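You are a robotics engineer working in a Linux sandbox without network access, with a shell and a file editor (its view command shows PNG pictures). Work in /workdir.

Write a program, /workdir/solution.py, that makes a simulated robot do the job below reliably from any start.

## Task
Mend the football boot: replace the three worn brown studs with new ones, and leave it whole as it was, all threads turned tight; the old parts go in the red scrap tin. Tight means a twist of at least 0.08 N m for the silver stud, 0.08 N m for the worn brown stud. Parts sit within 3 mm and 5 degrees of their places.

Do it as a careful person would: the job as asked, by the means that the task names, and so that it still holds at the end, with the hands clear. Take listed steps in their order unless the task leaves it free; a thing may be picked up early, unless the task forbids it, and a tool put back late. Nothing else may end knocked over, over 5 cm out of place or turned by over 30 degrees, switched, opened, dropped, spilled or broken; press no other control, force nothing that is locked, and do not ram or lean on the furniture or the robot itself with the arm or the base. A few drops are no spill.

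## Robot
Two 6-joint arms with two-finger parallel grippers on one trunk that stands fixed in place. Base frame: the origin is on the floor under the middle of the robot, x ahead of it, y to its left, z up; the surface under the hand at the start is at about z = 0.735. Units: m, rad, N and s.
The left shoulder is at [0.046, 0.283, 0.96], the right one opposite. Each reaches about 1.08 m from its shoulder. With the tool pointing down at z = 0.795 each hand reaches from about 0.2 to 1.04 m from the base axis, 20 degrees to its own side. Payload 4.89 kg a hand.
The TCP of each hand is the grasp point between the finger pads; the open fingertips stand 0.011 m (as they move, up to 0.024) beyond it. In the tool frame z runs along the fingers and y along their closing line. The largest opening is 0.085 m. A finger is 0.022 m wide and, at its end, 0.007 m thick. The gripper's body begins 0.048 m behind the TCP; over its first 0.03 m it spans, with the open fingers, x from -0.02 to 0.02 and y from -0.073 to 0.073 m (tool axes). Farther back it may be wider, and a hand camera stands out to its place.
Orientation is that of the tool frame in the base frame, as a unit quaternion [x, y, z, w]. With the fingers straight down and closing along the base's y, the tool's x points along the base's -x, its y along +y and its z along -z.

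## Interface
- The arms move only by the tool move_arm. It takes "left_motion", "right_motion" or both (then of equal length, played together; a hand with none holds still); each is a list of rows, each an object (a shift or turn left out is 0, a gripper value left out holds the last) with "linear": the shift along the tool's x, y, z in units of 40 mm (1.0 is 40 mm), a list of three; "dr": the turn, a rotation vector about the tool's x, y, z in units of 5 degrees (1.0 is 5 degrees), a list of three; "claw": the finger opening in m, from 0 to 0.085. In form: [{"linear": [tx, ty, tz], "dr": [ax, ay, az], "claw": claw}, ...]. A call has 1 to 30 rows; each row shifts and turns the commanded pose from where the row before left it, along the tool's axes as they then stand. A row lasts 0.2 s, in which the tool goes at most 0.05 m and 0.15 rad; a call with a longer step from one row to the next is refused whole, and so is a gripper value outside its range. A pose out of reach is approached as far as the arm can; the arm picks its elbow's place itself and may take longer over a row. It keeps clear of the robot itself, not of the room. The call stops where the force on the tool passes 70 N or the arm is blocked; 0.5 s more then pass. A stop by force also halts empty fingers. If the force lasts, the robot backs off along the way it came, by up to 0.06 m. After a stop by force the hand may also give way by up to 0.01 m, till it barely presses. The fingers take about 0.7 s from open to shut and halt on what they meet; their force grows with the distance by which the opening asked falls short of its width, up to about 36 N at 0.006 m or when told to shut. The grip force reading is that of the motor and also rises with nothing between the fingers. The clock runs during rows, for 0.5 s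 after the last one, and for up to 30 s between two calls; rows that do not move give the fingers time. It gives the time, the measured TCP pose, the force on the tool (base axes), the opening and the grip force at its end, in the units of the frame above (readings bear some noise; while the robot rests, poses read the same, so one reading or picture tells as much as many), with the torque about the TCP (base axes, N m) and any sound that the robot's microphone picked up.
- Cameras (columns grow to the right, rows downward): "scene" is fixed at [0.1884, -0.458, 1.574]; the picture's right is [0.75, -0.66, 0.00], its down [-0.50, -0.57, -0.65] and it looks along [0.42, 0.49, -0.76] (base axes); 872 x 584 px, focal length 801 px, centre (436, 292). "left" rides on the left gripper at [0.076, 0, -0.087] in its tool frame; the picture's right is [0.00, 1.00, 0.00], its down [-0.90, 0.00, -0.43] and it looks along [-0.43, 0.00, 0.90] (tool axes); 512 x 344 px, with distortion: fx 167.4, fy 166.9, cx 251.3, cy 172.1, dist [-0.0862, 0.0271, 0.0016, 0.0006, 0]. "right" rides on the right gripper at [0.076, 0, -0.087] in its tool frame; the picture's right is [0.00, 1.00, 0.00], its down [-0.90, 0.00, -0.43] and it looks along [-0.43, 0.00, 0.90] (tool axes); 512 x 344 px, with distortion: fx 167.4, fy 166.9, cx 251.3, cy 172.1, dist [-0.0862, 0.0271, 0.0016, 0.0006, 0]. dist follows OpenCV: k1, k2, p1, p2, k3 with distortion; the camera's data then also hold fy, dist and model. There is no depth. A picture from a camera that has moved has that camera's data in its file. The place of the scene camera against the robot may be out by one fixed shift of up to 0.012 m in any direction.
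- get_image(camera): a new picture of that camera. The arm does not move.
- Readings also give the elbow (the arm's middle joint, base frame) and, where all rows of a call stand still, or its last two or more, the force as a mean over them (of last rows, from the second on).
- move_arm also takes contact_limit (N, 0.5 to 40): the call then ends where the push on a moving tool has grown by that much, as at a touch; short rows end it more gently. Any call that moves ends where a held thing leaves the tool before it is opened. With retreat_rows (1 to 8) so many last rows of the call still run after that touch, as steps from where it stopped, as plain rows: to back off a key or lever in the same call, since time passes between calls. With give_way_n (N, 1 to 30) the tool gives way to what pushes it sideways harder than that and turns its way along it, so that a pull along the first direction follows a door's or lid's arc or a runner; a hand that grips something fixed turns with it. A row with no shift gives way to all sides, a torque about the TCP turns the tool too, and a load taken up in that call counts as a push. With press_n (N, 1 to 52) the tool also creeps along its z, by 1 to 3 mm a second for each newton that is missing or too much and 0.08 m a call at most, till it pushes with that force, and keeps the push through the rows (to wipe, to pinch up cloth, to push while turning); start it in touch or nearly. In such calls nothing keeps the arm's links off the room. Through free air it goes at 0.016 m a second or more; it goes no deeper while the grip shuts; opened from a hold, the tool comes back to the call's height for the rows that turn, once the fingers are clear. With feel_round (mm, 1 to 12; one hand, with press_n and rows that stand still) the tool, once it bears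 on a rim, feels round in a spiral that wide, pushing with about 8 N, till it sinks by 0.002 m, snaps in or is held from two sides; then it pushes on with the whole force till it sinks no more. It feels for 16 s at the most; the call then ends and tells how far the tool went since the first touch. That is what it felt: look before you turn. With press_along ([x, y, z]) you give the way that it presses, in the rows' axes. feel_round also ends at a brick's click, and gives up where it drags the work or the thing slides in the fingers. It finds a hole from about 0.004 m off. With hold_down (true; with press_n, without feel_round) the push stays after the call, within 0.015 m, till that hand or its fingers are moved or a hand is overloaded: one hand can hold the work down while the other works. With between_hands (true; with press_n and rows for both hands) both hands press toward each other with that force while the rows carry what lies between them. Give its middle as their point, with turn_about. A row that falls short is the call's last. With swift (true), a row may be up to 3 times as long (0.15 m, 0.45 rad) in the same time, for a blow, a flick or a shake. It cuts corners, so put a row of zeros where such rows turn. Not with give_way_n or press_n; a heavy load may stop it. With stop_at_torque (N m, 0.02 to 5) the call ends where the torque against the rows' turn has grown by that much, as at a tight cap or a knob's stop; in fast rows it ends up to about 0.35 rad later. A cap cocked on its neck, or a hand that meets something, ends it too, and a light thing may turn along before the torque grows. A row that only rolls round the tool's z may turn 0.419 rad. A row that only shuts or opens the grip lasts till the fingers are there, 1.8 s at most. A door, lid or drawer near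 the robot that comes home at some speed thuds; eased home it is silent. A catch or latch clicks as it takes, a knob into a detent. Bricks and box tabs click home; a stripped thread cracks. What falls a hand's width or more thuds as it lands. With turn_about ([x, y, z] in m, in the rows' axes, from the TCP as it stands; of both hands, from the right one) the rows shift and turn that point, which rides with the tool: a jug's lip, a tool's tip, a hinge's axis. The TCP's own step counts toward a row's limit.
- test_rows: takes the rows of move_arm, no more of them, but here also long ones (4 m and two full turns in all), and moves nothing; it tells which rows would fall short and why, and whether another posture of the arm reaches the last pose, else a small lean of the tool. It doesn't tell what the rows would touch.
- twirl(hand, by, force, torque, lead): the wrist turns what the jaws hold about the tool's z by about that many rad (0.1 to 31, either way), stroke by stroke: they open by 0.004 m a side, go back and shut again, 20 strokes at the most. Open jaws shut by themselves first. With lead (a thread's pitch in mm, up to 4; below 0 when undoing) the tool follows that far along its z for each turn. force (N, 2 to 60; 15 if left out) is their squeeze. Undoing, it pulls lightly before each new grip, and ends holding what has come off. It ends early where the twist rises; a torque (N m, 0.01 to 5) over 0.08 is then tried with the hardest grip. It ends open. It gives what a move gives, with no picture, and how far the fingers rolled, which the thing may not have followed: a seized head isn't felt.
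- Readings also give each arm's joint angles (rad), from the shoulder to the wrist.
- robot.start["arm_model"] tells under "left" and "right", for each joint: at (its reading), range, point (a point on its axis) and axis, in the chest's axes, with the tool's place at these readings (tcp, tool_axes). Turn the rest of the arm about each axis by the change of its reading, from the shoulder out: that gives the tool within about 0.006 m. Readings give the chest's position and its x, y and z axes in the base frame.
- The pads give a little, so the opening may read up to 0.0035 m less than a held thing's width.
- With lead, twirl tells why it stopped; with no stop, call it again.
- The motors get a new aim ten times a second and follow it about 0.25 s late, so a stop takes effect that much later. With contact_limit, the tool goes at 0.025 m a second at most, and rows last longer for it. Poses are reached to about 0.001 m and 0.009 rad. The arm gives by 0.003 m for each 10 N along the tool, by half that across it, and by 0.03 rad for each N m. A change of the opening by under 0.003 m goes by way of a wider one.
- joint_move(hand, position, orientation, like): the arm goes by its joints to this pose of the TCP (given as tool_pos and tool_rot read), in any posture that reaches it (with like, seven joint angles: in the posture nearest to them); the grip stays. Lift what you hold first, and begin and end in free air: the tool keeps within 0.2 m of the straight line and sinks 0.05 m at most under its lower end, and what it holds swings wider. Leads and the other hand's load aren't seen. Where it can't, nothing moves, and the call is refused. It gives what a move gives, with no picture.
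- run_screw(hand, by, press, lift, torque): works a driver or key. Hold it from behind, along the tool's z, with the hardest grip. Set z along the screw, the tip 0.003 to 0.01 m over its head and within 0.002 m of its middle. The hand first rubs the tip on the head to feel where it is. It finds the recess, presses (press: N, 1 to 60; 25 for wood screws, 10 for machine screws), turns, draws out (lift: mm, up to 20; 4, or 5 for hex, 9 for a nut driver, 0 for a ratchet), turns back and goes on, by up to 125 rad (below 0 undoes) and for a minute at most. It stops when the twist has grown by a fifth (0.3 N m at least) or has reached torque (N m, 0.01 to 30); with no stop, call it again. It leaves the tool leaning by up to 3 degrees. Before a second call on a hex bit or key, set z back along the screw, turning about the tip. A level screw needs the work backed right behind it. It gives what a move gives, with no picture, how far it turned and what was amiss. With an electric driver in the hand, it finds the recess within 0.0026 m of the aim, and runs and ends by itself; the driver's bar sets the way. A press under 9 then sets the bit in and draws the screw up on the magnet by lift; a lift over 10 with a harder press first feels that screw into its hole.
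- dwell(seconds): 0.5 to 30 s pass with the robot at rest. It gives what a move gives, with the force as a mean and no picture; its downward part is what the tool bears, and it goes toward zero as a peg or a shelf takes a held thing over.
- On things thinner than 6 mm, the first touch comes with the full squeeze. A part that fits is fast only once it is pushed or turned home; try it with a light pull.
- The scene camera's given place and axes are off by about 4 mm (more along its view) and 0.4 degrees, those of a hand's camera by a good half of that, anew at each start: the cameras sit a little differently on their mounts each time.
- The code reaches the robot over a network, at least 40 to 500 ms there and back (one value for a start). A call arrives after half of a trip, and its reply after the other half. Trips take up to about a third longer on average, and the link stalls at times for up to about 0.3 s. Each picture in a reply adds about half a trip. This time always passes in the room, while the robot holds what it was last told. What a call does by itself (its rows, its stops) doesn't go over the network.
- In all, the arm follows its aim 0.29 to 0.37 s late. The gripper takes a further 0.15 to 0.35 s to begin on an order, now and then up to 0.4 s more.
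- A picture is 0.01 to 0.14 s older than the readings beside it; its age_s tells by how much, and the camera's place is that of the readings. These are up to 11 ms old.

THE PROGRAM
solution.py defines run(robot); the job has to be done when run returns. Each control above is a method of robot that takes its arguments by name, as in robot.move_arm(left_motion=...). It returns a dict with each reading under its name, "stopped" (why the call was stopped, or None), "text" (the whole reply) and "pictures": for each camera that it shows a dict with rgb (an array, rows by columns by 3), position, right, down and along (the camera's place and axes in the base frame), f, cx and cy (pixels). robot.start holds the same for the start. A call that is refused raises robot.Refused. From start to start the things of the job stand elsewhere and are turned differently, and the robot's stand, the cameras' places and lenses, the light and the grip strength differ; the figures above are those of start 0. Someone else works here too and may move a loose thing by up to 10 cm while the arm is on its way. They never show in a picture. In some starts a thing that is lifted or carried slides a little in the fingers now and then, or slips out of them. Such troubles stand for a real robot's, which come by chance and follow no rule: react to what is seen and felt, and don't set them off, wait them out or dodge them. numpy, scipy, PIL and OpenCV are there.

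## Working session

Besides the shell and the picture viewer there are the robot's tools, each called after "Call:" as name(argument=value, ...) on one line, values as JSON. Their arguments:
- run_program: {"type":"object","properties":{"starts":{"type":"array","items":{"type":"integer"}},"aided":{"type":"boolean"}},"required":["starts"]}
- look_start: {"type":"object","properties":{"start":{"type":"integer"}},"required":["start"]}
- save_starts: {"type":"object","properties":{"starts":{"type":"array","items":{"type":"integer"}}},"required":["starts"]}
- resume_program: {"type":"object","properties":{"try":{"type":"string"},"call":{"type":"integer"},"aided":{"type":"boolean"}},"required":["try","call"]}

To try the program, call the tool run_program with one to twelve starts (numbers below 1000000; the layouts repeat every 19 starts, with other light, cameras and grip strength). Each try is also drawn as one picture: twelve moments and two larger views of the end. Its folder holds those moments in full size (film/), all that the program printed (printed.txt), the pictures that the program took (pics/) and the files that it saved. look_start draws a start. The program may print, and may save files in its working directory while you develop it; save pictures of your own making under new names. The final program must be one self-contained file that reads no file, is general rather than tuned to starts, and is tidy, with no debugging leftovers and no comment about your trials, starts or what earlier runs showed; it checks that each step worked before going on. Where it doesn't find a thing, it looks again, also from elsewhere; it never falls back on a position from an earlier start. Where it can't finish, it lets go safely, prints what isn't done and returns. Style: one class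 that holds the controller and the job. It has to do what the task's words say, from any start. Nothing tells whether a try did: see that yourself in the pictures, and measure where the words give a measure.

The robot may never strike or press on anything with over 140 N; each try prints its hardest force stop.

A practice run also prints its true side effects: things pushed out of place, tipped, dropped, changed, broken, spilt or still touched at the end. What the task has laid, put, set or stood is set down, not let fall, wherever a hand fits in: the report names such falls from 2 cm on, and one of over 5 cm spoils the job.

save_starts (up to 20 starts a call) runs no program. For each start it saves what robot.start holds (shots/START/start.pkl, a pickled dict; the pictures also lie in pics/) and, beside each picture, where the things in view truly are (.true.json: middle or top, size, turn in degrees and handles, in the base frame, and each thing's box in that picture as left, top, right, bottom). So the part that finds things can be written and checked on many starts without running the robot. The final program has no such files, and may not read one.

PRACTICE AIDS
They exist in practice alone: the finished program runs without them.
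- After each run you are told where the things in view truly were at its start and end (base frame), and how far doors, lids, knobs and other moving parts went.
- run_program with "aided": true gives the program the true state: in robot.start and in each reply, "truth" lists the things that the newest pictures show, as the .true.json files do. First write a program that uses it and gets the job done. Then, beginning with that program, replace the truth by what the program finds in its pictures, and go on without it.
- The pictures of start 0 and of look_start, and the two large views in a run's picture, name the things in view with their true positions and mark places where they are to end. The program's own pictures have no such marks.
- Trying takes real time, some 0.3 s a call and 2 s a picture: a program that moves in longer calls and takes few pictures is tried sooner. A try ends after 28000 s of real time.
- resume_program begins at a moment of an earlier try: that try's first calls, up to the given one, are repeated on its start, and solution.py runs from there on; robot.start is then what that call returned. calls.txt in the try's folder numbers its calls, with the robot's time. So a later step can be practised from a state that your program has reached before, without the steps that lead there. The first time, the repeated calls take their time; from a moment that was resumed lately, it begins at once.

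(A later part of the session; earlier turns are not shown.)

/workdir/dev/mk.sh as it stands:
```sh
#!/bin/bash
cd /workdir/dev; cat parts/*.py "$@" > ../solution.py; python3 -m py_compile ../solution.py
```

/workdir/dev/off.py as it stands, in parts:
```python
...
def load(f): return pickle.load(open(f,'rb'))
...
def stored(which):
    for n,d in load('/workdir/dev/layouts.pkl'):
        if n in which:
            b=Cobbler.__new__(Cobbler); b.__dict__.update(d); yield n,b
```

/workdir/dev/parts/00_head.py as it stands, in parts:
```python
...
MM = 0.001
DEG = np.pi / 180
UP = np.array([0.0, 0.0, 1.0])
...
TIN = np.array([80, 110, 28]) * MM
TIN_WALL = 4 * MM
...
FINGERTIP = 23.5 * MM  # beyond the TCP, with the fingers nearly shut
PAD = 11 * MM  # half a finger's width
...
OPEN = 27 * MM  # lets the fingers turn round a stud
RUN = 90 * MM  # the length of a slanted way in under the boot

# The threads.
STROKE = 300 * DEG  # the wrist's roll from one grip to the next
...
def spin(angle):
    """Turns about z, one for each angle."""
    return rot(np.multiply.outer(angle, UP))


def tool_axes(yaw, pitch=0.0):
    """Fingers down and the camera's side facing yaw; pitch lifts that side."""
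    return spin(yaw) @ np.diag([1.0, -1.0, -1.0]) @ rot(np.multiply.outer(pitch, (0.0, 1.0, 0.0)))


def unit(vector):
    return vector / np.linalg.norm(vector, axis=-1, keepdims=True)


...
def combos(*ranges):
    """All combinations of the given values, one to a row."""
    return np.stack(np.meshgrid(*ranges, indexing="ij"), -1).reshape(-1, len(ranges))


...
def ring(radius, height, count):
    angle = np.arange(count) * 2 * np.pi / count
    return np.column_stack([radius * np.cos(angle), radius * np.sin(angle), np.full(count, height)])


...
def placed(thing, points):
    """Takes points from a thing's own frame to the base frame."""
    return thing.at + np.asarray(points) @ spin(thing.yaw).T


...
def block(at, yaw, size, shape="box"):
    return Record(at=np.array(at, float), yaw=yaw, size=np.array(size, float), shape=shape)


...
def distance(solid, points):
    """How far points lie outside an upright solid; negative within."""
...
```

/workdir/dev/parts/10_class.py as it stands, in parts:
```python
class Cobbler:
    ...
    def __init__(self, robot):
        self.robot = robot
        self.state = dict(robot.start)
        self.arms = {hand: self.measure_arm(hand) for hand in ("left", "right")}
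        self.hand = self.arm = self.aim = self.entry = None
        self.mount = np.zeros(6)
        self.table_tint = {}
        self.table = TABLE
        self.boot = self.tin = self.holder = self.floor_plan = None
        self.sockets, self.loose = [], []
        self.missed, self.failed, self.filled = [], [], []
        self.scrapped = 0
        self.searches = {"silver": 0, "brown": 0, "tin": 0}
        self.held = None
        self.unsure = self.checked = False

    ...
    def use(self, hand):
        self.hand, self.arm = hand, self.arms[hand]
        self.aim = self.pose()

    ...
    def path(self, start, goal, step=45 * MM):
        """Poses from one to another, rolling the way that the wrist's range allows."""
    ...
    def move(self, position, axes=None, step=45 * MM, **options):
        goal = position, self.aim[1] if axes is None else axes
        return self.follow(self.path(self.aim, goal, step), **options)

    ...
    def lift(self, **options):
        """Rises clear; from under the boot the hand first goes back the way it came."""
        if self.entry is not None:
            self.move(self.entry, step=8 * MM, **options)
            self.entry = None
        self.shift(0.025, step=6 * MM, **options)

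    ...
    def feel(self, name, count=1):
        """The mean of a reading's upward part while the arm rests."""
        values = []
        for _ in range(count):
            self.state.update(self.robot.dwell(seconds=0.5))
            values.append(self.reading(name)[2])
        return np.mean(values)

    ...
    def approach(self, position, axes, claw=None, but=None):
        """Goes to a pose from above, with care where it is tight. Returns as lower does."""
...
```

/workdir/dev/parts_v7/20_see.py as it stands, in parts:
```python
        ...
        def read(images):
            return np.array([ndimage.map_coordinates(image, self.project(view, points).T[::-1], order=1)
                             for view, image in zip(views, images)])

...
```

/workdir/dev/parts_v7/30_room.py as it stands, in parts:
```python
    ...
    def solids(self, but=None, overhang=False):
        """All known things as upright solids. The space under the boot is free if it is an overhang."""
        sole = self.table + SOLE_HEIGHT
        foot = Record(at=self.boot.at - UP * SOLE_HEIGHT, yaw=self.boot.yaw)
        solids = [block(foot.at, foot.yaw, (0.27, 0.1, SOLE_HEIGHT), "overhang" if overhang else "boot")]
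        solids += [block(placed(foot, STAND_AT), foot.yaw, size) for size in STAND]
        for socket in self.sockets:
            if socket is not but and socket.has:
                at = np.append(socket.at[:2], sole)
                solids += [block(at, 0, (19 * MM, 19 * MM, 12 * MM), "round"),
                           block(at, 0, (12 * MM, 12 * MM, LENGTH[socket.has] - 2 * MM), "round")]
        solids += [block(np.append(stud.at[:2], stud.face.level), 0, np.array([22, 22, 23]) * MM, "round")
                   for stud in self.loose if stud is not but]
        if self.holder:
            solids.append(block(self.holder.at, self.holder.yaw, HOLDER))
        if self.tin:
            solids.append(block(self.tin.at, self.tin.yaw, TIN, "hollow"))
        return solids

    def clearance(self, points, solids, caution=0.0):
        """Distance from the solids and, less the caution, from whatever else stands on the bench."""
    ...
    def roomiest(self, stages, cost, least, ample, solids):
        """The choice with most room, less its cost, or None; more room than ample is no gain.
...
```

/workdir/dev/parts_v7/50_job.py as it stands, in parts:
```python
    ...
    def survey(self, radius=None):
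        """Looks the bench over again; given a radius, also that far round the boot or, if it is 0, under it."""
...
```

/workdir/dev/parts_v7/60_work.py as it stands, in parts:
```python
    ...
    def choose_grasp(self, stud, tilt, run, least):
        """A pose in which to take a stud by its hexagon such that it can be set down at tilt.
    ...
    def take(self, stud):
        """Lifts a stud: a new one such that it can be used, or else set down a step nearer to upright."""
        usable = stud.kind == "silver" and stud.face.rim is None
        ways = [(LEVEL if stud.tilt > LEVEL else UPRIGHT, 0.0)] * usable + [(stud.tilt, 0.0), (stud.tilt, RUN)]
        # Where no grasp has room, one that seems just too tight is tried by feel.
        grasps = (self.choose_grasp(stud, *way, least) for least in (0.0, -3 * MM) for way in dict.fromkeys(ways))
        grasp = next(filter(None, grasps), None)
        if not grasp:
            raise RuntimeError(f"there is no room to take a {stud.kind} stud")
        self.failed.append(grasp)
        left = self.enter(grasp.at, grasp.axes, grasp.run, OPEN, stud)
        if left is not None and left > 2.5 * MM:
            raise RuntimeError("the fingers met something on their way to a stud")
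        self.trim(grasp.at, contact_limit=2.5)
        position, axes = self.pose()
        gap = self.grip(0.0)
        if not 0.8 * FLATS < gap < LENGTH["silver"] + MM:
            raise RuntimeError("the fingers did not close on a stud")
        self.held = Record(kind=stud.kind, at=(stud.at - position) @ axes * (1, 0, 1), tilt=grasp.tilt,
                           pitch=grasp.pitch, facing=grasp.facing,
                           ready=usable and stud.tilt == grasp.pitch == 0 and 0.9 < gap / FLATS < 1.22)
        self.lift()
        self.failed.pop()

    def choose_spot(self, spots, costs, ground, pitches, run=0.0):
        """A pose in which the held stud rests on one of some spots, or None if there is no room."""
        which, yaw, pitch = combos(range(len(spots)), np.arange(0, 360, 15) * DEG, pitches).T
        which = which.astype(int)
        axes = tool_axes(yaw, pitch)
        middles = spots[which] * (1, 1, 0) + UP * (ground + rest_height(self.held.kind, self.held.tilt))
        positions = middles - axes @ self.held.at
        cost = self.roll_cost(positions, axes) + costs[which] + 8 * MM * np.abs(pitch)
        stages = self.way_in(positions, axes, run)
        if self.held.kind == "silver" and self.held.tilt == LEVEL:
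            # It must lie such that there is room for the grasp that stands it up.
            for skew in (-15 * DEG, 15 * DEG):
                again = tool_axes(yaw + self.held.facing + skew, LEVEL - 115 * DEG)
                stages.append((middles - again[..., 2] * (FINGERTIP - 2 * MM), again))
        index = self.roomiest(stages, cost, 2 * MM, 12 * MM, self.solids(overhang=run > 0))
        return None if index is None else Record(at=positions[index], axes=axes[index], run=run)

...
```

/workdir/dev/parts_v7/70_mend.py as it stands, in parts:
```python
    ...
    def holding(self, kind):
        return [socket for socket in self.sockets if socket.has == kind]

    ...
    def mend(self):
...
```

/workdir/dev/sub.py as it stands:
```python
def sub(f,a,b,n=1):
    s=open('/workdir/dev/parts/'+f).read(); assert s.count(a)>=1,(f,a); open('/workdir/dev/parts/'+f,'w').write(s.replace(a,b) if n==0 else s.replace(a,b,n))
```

```bash
cd /workdir/dev; cp -r parts parts_v8; cat > /tmp/e.py <<'E'
import sys; sys.path.insert(0,'/workdir/dev')
from sub import sub
sub('00_head.py','''RUN = 90 * MM  # the length of a slanted way in under the boot
''','''RUN = 90 * MM  # the length of a slanted way in under the boot
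SLIDE = 30 * MM  # how far the tin may be moved to make room for the fingers
''')
sub('10_class.py','self.unsure = self.checked = False','self.unsure = self.checked = self.tin_moved = False')
sub('30_room.py','''        if self.tin:
            solids.append(block(self.tin.at''','''        if self.tin and self.tin is not but:
            solids.append(block(self.tin.at''')
sub('60_work.py','''        # Where no grasp has room, one that seems just too tight is tried by feel.
        grasps = (self.choose_grasp(stud, *way, least) for least in (0.0, -3 * MM) for way in dict.fromkeys(ways))
        grasp = next(filter(None, grasps), None)
        if not grasp:
            raise RuntimeError(f"there is no room to take a {stud.kind} stud")
''','''        # Where no grasp has room, one that seems just too tight is tried by feel.
        for least in (0.0, -3 * MM):
            grasp = next(filter(None, (self.choose_grasp(stud, *way, least) for way in dict.fromkeys(ways))), None)
            if grasp:
                break
            if self.tin and not self.tin_moved and self.slide_tin(stud):
                raise RuntimeError("the tin had to be moved away from a stud")
        else:
            raise RuntimeError(f"there is no room to take a {stud.kind} stud")
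''')
sub('60_work.py','''    def choose_spot(self''','''    def slide_tin(self, stud):
        """Draws the tin away from a stud by the inside of a wall. Returns False if that would not help."""
        which, yaw, pitch = combos(range(4), np.arange(0, 360, 15) * DEG, np.array([0, -15, 15]) * DEG).T
        local, axes = ring(1, 0, 4)[which.astype(int)], tool_axes(yaw, pitch)
        ways = local @ spin(self.tin.yaw).T
        starts = placed(self.tin, local * (TIN / 2 - 2 * PAD) + UP * 0.8 * TIN) - axes[..., 2] * FINGERTIP
        ends = starts + ways * (SLIDE + PAD - TIN_WALL)
        ticks, others = np.linspace(-0.5, 0.5, 9), self.solids(self.tin, overhang=True)
        moved = placed(self.tin, combos(ticks, ticks, (0.1, 1)) * TIN) + SLIDE * ways[:, None]
        tin = block(self.tin.at, self.tin.yaw, TIN)
        before, after = distance(tin, stud.at), distance(tin, stud.at - SLIDE * ways)
        good = (before < 35 * MM) & (after > before + 8 * MM) & (self.clearance(moved, others).min(1) > 0)
        starts, ends, axes, cost = starts[good], ends[good], axes[good], (20 * MM * np.abs(pitch) - after)[good]
        index = self.roomiest([(starts, axes), (ends, axes)], cost, 2 * MM, 12 * MM, self.solids(self.tin))
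        if index is None:
            return False
        if self.approach(starts[index], axes[index], 0.0) is not None:
            raise RuntimeError("the fingers met something on their way into the tin")
        self.tin_moved = True
        self.move(ends[index], step=3 * MM, contact_limit=5)
        self.move(self.aim[0] - 10 * MM * unit(ends[index] - starts[index]))
        self.lift()
        return True

    def choose_spot(self''')
E
python3 /tmp/e.py
cat > x9.py <<'E'
class Res(Dev):
    def begin(s):
        s.use('right'); D=s.D; s.mount=D['mount']; s.table=D['table']
        for k,v in pickle.loads(D['world']).items(): setattr(s,k,v)
        s.scrapped=s.SC; s.loose=[]; s.floor_plan=None; s.survey(); s.unsure=True
    def next_step(s):
        if not s.holding('brown') and s.scrapped>=3 and not s.unsure: return False
        return super().next_step()
def run(robot):
    import glob
    for d,n,sc in (('030_start126',34,2),('030_start134',28,1),('027_start126',27,1)):
        D=pickle.load(open('/workdir/runs/%s/p%03d.pkl'%(d,n),'rb'))
        if np.linalg.norm(np.array(D['r']['right_tool_pos'])-robot.start['right_tool_pos'])<0.002: break
    else: raise Exception('no match')
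    b=Res(Record(start=pickle.load(open('/workdir/runs/%s/start.pkl'%d,'rb')))); b.robot=robot; b.state.update(robot.start); b.D=D; b.SC=sc; b.mend()
E
./mk.sh dbg.py x9.py; python3 - <<'E'
import pickle
for d,n in (('030_start126',34),('030_start134',28),('027_start126',27)):
    D=pickle.load(open('/workdir/runs/%s/p%03d.pkl'%(d,n),'rb')); t=D['r']['time']; W=pickle.loads(D['world']); print(d,t,[s.has for s in W['sockets']],len(W['filled']),[(x['name'],x['centre']) for x in D['r']['truth'] if 'brown' in x['name']])
    import re
    L=open('/workdir/runs/%s/calls.txt'%d).read().splitlines()
    print([l[:70] for l in L if 'get_image' in l][n-1])
E
```

```text
030_start126 710.1 ['silver', None, None, 'silver', 'silver', None] 10 [('worn brown stud', [0.857, -0.211, 0.746]), ('worn brown stud', [0.826, -0.219, 0.747]), ('worn brown stud', [0.883, -0.157, 0.743])]
366 710.3 s get_image
030_start134 705.1 ['silver', None, None, 'silver', 'silver', None] 2 [('worn brown stud', [0.561, -0.076, 0.742]), ('worn brown stud', [0.331, 0.033, 0.743]), ('worn brown stud', [0.521, -0.133, 0.747])]
358 705.3 s get_image
027_start126 692.5 ['silver', None, None, 'silver', 'silver', None] 4 [('worn brown stud', [0.883, -0.163, 0.743]), ('worn brown stud', [0.847, -0.217, 0.747]), ('worn brown stud', [0.893, -0.11, 0.743])]
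356 692.7 s get_image
```

Call:
resume_program(try="030_start126", call=366, aided=true)

```text
start 126: the program crashed; ended at 713 s after 0 calls; force stops 0; side effects: worn stud was dropped, not set down; picture: runs/031_start126/film.png
truly, at the start (base frame, m): silver stud middle [0.721, -0.085, 0.746], turned 131.0 degrees; silver stud middle [0.849, 0.048, 0.853], turned -90.0 degrees; silver stud middle [0.799, -0.074, 0.853], turned -90.0 degrees; silver stud middle [0.758, 0.164, 0.746], turned 85.0 degrees; silver stud middle [0.856, -0.13, 0.853], turned -90.0 degrees; worn brown stud middle [0.807, 0.048, 0.849], turned -90.0 degrees; worn brown stud middle [0.857, -0.074, 0.849], turned -90.0 degrees; worn brown stud middle [0.806, -0.13, 0.849], turned -90.0 degrees; scrap tin top [0.845, -0.209, 0.739], turned 71.0 degrees; red scrap tin middle [0.845, -0.209, 0.749], turned 71.0 degrees
truly, at the end (base frame, m): silver stud middle [0.721, -0.085, 0.746], turned 131.0 degrees; silver stud middle [0.849, 0.048, 0.853], turned -90.0 degrees; silver stud middle [0.799, -0.074, 0.853], turned -90.0 degrees; silver stud middle [0.908, -0.066, 0.746], turned 132.0 degrees; silver stud middle [0.758, 0.164, 0.746], turned 85.0 degrees; silver stud middle [0.856, -0.13, 0.853], turned -90.0 degrees; worn brown stud middle [0.847, -0.214, 0.746], turned 56.0 degrees; worn brown stud middle [0.827, -0.219, 0.747], turned 75.0 degrees; worn brown stud middle [0.886, -0.166, 0.742], turned -146.0 degrees; scrap tin top [0.848, -0.209, 0.739], turned 71.0 degrees; red scrap tin middle [0.848, -0.209, 0.749], turned 71.0 degrees; leaflet middle [1.097, -0.12, 0.868], turned -94.0 degrees; stud holder middle [0.758, 0.124, 0.745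], turned -53.0 degrees; red lace middle [0.82, 0.312, 0.745]
Traceback (most recent call last):
  File "solution.py", line 1474, in run
    else: raise Exception('no match')
          ^^^^^^^^^^^^^^^^^^^^^^^^^^^
Exception: no match
```

Call:
resume_program(try="030_start134", call=358, aided=true)

```text
start 134: the program ran to its end; ended at 1094 s after 174 calls; force stops 0; side effects: none; picture: runs/032_start134/film.png
truly, at the start (base frame, m): silver stud middle [0.489, 0.016, 0.746], turned -50.0 degrees; silver stud middle [0.649, -0.002, 0.853], turned -90.0 degrees; silver stud middle [0.599, -0.124, 0.853], turned -90.0 degrees; silver stud middle [0.656, 0.046, 0.746], turned -144.0 degrees; silver stud middle [0.55, 0.139, 0.746], turned -13.0 degrees; silver stud middle [0.656, -0.18, 0.853], turned -90.0 degrees; worn brown stud middle [0.607, -0.002, 0.849], turned -90.0 degrees; worn brown stud middle [0.657, -0.124, 0.849], turned -90.0 degrees; worn brown stud middle [0.606, -0.18, 0.849], turned -90.0 degrees; scrap tin top [0.526, -0.136, 0.739], turned -37.0 degrees; stud holder middle [0.628, 0.092, 0.745], turned -90.0 degrees; red lace middle [0.62, 0.262, 0.745]; red scrap tin middle [0.526, -0.136, 0.749], turned -37.0 degrees; red lace tip middle [0.615, 0.272, 0.738], turned -91.0 degrees; leaflet middle [0.914, -0.149, 0.868], turned -88.0 degrees
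truly, at the end (base frame, m): silver stud middle [0.489, 0.016, 0.746], turned -50.0 degrees; silver stud middle [0.649, -0.002, 0.853], turned -90.0 degrees; silver stud middle [0.599, -0.124, 0.853], turned -90.0 degrees; silver stud middle [0.656, 0.046, 0.746], turned -144.0 degrees; silver stud middle [0.55, 0.139, 0.746], turned -13.0 degrees; silver stud middle [0.656, -0.18, 0.853], turned -90.0 degrees; worn brown stud middle [0.493, -0.184, 0.747], turned -120.0 degrees; worn brown stud middle [0.526, -0.141, 0.747], turned -31.0 degrees; worn brown stud middle [0.506, -0.158, 0.747], turned 150.0 degrees; scrap tin top [0.51, -0.16, 0.739], turned -36.0 degrees; red scrap tin middle [0.51, -0.16, 0.749], turned -36.0 degrees; leaflet middle [0.914, -0.149, 0.868], turned -88.0 degrees
Looking again, since the tin had to be moved away from a stud.
Not done: only 3 of the 6 sockets are known to hold a tight silver stud.
```

Call:
resume_program(try="027_start126", call=356, aided=true)

```text
start 126: the program ran to its end; ended at 1077 s after 184 calls; force stops 0; side effects: none; picture: runs/033_start126/film.png
truly, at the start (base frame, m): silver stud middle [0.721, -0.085, 0.746], turned 131.0 degrees; silver stud middle [0.849, 0.048, 0.853], turned -90.0 degrees; silver stud middle [0.799, -0.074, 0.853], turned -90.0 degrees; silver stud middle [0.758, 0.164, 0.746], turned 85.0 degrees; silver stud middle [0.856, -0.13, 0.853], turned -90.0 degrees; worn brown stud middle [0.807, 0.048, 0.849], turned -90.0 degrees; worn brown stud middle [0.857, -0.074, 0.849], turned -90.0 degrees; worn brown stud middle [0.806, -0.13, 0.849], turned -90.0 degrees; scrap tin top [0.845, -0.209, 0.739], turned 71.0 degrees; red scrap tin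 middle [0.845, -0.209, 0.749], turned 71.0 degrees
truly, at the end (base frame, m): silver stud middle [0.721, -0.085, 0.746], turned 131.0 degrees; silver stud middle [0.849, 0.048, 0.853], turned -90.0 degrees; silver stud middle [0.799, -0.074, 0.853], turned -90.0 degrees; silver stud middle [0.758, 0.164, 0.746], turned 85.0 degrees; silver stud middle [0.856, -0.13, 0.853], turned -90.0 degrees; worn brown stud middle [0.832, -0.221, 0.746], turned -39.0 degrees; worn brown stud middle [0.839, -0.247, 0.747], turned 88.0 degrees; worn brown stud middle [0.872, -0.252, 0.747], turned 115.0 degrees; scrap tin top [0.836, -0.237, 0.739], turned 69.0 degrees; red scrap tin middle [0.836, -0.237, 0.749], turned 69.0 degrees; leaflet middle [1.097, -0.12, 0.868], turned -94.0 degrees; stud holder middle [0.758, 0.124, 0.745], turned -53.0 degrees
Looking again, since the tin had to be moved away from a stud.
Not done: only 3 of the 6 sockets are known to hold a tight silver stud.
```

```bash
cd /workdir/dev; tail -12 ../solution.py | cut -c1-150; for d in 032_start134 033_start126; do echo == $d; grep -n "slide_tin\|GRASP\|MEASURE" /workdir/runs/$d/log.txt | cut -c1-210; done; python3 - <<'E'
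s=open('/workdir/dev/x9.py').read()
s=s.replace("for d,n,sc in (('030_start126',34,2),('030_start134',28,1),('027_start126',27,1)):","for d,n,sc in (('030_start126',34,2),):").replace("<0.002: break","<0.5: break")
open('/workdir/dev/x9b.py','w').write(s)
E
./mk.sh dbg.py x9b.py
```

```text
        for k,v in pickle.loads(D['world']).items(): setattr(s,k,v)
        s.scrapped=s.SC; s.loose=[]; s.floor_plan=None; s.survey(); s.unsure=True
    def next_step(s):
        if not s.holding('brown') and s.scrapped>=3 and not s.unsure: return False
        return super().next_step()
def run(robot):
    import glob
    for d,n,sc in (('030_start126',34,2),('030_start134',28,1),('027_start126',27,1)):
        D=pickle.load(open('/workdir/runs/%s/p%03d.pkl'%(d,n),'rb'))
        if np.linalg.norm(np.array(D['r']['right_tool_pos'])-robot.start['right_tool_pos'])<0.002: break
    else: raise Exception('no match')
    b=Res(Record(start=pickle.load(open('/workdir/runs/%s/start.pkl'%d,'rb')))); b.robot=robot; b.state.update(robot.start); b.D=D; b.SC=sc; b.mend()
== 032_start134
36:   MEASURE brown [11, 12, 13] [ 0.5659 -0.0848  0.7444] t0 y45 m0.93 [([0.566, -0.082, 0.742], 18.0, 40)]
37:   GRASP to t0 None 0.0 0.0
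38:   GRASP to t0 None 0.09 0.0
39:803 travel<approach<slide_tin<take 3 [ 0.5077 -0.0337  0.9165] e [ 2.7 -1.6  1.3] lean 0.0 q -2.92 gap 0.0 F [0.3, 0.3, -0.9] Mz -0.01   
40:805 travel<approach<slide_tin<take 3 [ 0.5119 -0.1648  0.9165] e [ 3.9 -1.4  1.3] lean 0.4 q -2.89 gap 0.0 F [-0.7, 0.7, -0.7] Mz 0.01   
41:810 travel<approach<slide_tin<take 7 [ 0.5114 -0.165   0.8111] e [ 3.4 -1.6  0. ] lean 0.0 q -2.89 gap 0.0 F [-1.1, 1.0, -0.7] Mz 0.0 [6]  
42:811 trim<lower<approach<slide_tin 1 [ 0.5076 -0.1629  0.8112] e [ 3.1 -1.   0.1] lean 0.1 q -2.89 gap 0.0 F [0.1, -0.2, 0.4] Mz 0.0   
43:813 lower<approach<slide_tin<take 6 [ 0.5068 -0.1627  0.7961] e [ 2.3 -0.8  0.1] lean 0.1 q -2.88 gap 0.0 F [1.1, 0.3, -0.3] Mz -0.05 [2.5]  
44:814 trim<lower<approach<slide_tin 1 [ 0.5075 -0.1635  0.7961] e [ 1.8 -0.9  0.1] lean 0.1 q -2.89 gap 0.0 F [0.6, 0.1, 0.4] Mz 0.02   
45:816 lower<approach<slide_tin<take 6 [ 0.5082 -0.1637  0.7803] e [ 2.5 -1.1 -0.7] lean 0.0 q -2.89 gap 0.0 F [0.5, -0.4, -0.4] Mz 0.03 [2.5]  
46:819 slide_tin<take<pick<fetch 13 [ 0.4885 -0.1947  0.7808] e [ 2.1 -1.2 -0.3] lean 0.2 q -2.94 gap 0.0 F [1.0, 0.6, 0.4] Mz 0.01 [5]  
47:820 slide_tin<take<pick<fetch 1 [ 0.4945 -0.1867  0.7799] e [ 2.3 -1.3 -1.2] lean 0.0 q -2.93 gap 0.0 F [0.4, 0.2, 0.0] Mz -0.02   
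48:822 lift<slide_tin<take<pick 5 [ 0.4942 -0.1858  0.806 ] e [ 2.  -0.4 -0.1] lean 0.2 q -2.92 gap 0.0 F [-0.1, 0.4, 0.2] Mz 0.01   
76:   MEASURE brown [20, 21, 22] [ 0.5665 -0.0836  0.7444] t0 y52 m0.87 [([0.566, -0.082, 0.742], 18.0, 40)]
77:   GRASP to t0 after 10 room 6.6 0.0 0.0
148:   MEASURE brown [39, 40, 41] [ 0.4222 -0.0203  0.7415] t180 y0 m0.90 [([0.421, -0.02, 0.743], 26.0, 180)]
149:   GRASP to t180 after 0 room 33.9 0.0 0.0
== 033_start126
34:   MEASURE brown [11, 12, 13] [ 0.8815 -0.1692  0.7443] t0 y0 m0.96 [([0.881, -0.168, 0.742], -156.0, 40)]
35:   GRASP to t0 None 0.0 0.0
36:   GRASP to t0 None 0.09 0.0
37:763 travel<approach<slide_tin<take 3 [ 0.9325 -0.2306  0.9135] e [ 0.7 -1.1 -1.6] lean 0.4 q 1.90 gap 0.0002 F [0.1, -0.6, -0.9] Mz 0.0   
38:764 travel<approach<slide_tin<take 3 [ 0.8394 -0.226   0.9134] e [ 0.1  0.2 -1.7] lean 0.2 q 2.17 gap 0.0002 F [0.6, 0.1, -0.5] Mz -0.02   
39:769 travel<approach<slide_tin<take 7 [ 0.8391 -0.2267  0.8094] e [-0.2 -0.5 -1.6] lean 0.2 q 2.17 gap 0.0002 F [0.2, 0.4, 0.9] Mz -0.01 [6]  
40:771 lower<approach<slide_tin<take 5 [ 0.8381 -0.2267  0.7955] e [-1.2 -0.5 -2.1] lean 0.2 q 2.17 gap 0.0002 F [-0.1, -0.1, -0.1] Mz 0.02 [2.5]  
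41:772 trim<lower<approach<slide_tin 1 [ 0.8392 -0.2264  0.7953] e [-1.3 -0.7 -2.3] lean 0.2 q 2.17 gap 0.0002 F [0.3, 0.1, -0.1] Mz -0.03   
42:774 lower<approach<slide_tin<take 5 [ 0.8407 -0.2258  0.781 ] e [ 0.2 -0.1 -2.3] lean 0.2 q 2.17 gap 0.0002 F [0.3, -0.5, -0.1] Mz 0.02 [2.5]  Tw[0.848, -0.218, 0.747] y90 t0 f0.739
43:777 slide_tin<take<pick<fetch 13 [ 0.827  -0.261   0.7793] e [-0.9  0.4 -1.7] lean 0.2 q 2.13 gap 0.0002 F [0.0, -0.6, 0.0] Mz 0.02 [5]  
44:778 slide_tin<take<pick<fetch 1 [ 0.8302 -0.2512  0.779 ] e [-0.8  0.7 -2. ] lean 0.2 q 2.14 gap 0.0002 F [0.4, -0.4, 0.3] Mz 0.03   Tw[0.838, -0.247, 0.747] y88 t0 f0.739
45:780 lift<slide_tin<take<pick 5 [ 0.8302 -0.2524  0.8035] e [-0.8 -0.5 -2.5] lean 0.2 q 2.14 gap 0.0002 F [0.0, -1.1, 0.3] Mz 0.0   
72:   MEASURE brown [20, 21, 22] [ 0.8809 -0.1686  0.7443] t0 y0 m0.91 [([0.881, -0.168, 0.742], -156.0, 40)]
73:   GRASP to t0 after 10 room 6.2 0.0 0.0
147:   MEASURE brown [39, 40, 41] [ 0.8719 -0.1188  0.7443] t0 y14 m0.85 [([0.872, -0.117, 0.743], 41.0, 180)]
148:   GRASP to t0 None 0.0 0.0
149:   GRASP to t0 after 55 room 2.1 0.09 0.0
```

Call:
resume_program(try="030_start126", call=366, aided=true)

```text
start 126: the program ran to its end; ended at 1011 s after 142 calls; force stops 0; side effects: none; picture: runs/034_start126/film.png
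truly, at the start (base frame, m): silver stud middle [0.721, -0.085, 0.746], turned 131.0 degrees; silver stud middle [0.849, 0.048, 0.853], turned -90.0 degrees; silver stud middle [0.799, -0.074, 0.853], turned -90.0 degrees; silver stud middle [0.758, 0.164, 0.746], turned 85.0 degrees; silver stud middle [0.856, -0.13, 0.853], turned -90.0 degrees; worn brown stud middle [0.807, 0.048, 0.849], turned -90.0 degrees; worn brown stud middle [0.857, -0.074, 0.849], turned -90.0 degrees; worn brown stud middle [0.806, -0.13, 0.849], turned -90.0 degrees; scrap tin top [0.845, -0.209, 0.739], turned 71.0 degrees; red scrap tin middle [0.845, -0.209, 0.749], turned 71.0 degrees
truly, at the end (base frame, m): silver stud middle [0.721, -0.085, 0.746], turned 131.0 degrees; silver stud middle [0.849, 0.048, 0.853], turned -90.0 degrees; silver stud middle [0.799, -0.074, 0.853], turned -90.0 degrees; silver stud middle [0.908, -0.066, 0.746], turned 132.0 degrees; silver stud middle [0.758, 0.164, 0.746], turned 85.0 degrees; silver stud middle [0.856, -0.13, 0.853], turned -90.0 degrees; worn brown stud middle [0.838, -0.244, 0.746], turned 54.0 degrees; worn brown stud middle [0.818, -0.248, 0.747], turned 73.0 degrees; worn brown stud middle [0.825, -0.218, 0.746], turned -41.0 degrees; scrap tin top [0.839, -0.24, 0.739], turned 69.0 degrees; red scrap tin middle [0.839, -0.24, 0.749], turned 69.0 degrees; leaflet middle [1.097, -0.12, 0.868], turned -94.0 degrees
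Looking again, since the fingers met something on their way to a stud.
Looking again, since the tin had to be moved away from a stud.
Not done: only 3 of the 6 sockets are known to hold a tight silver stud.
```

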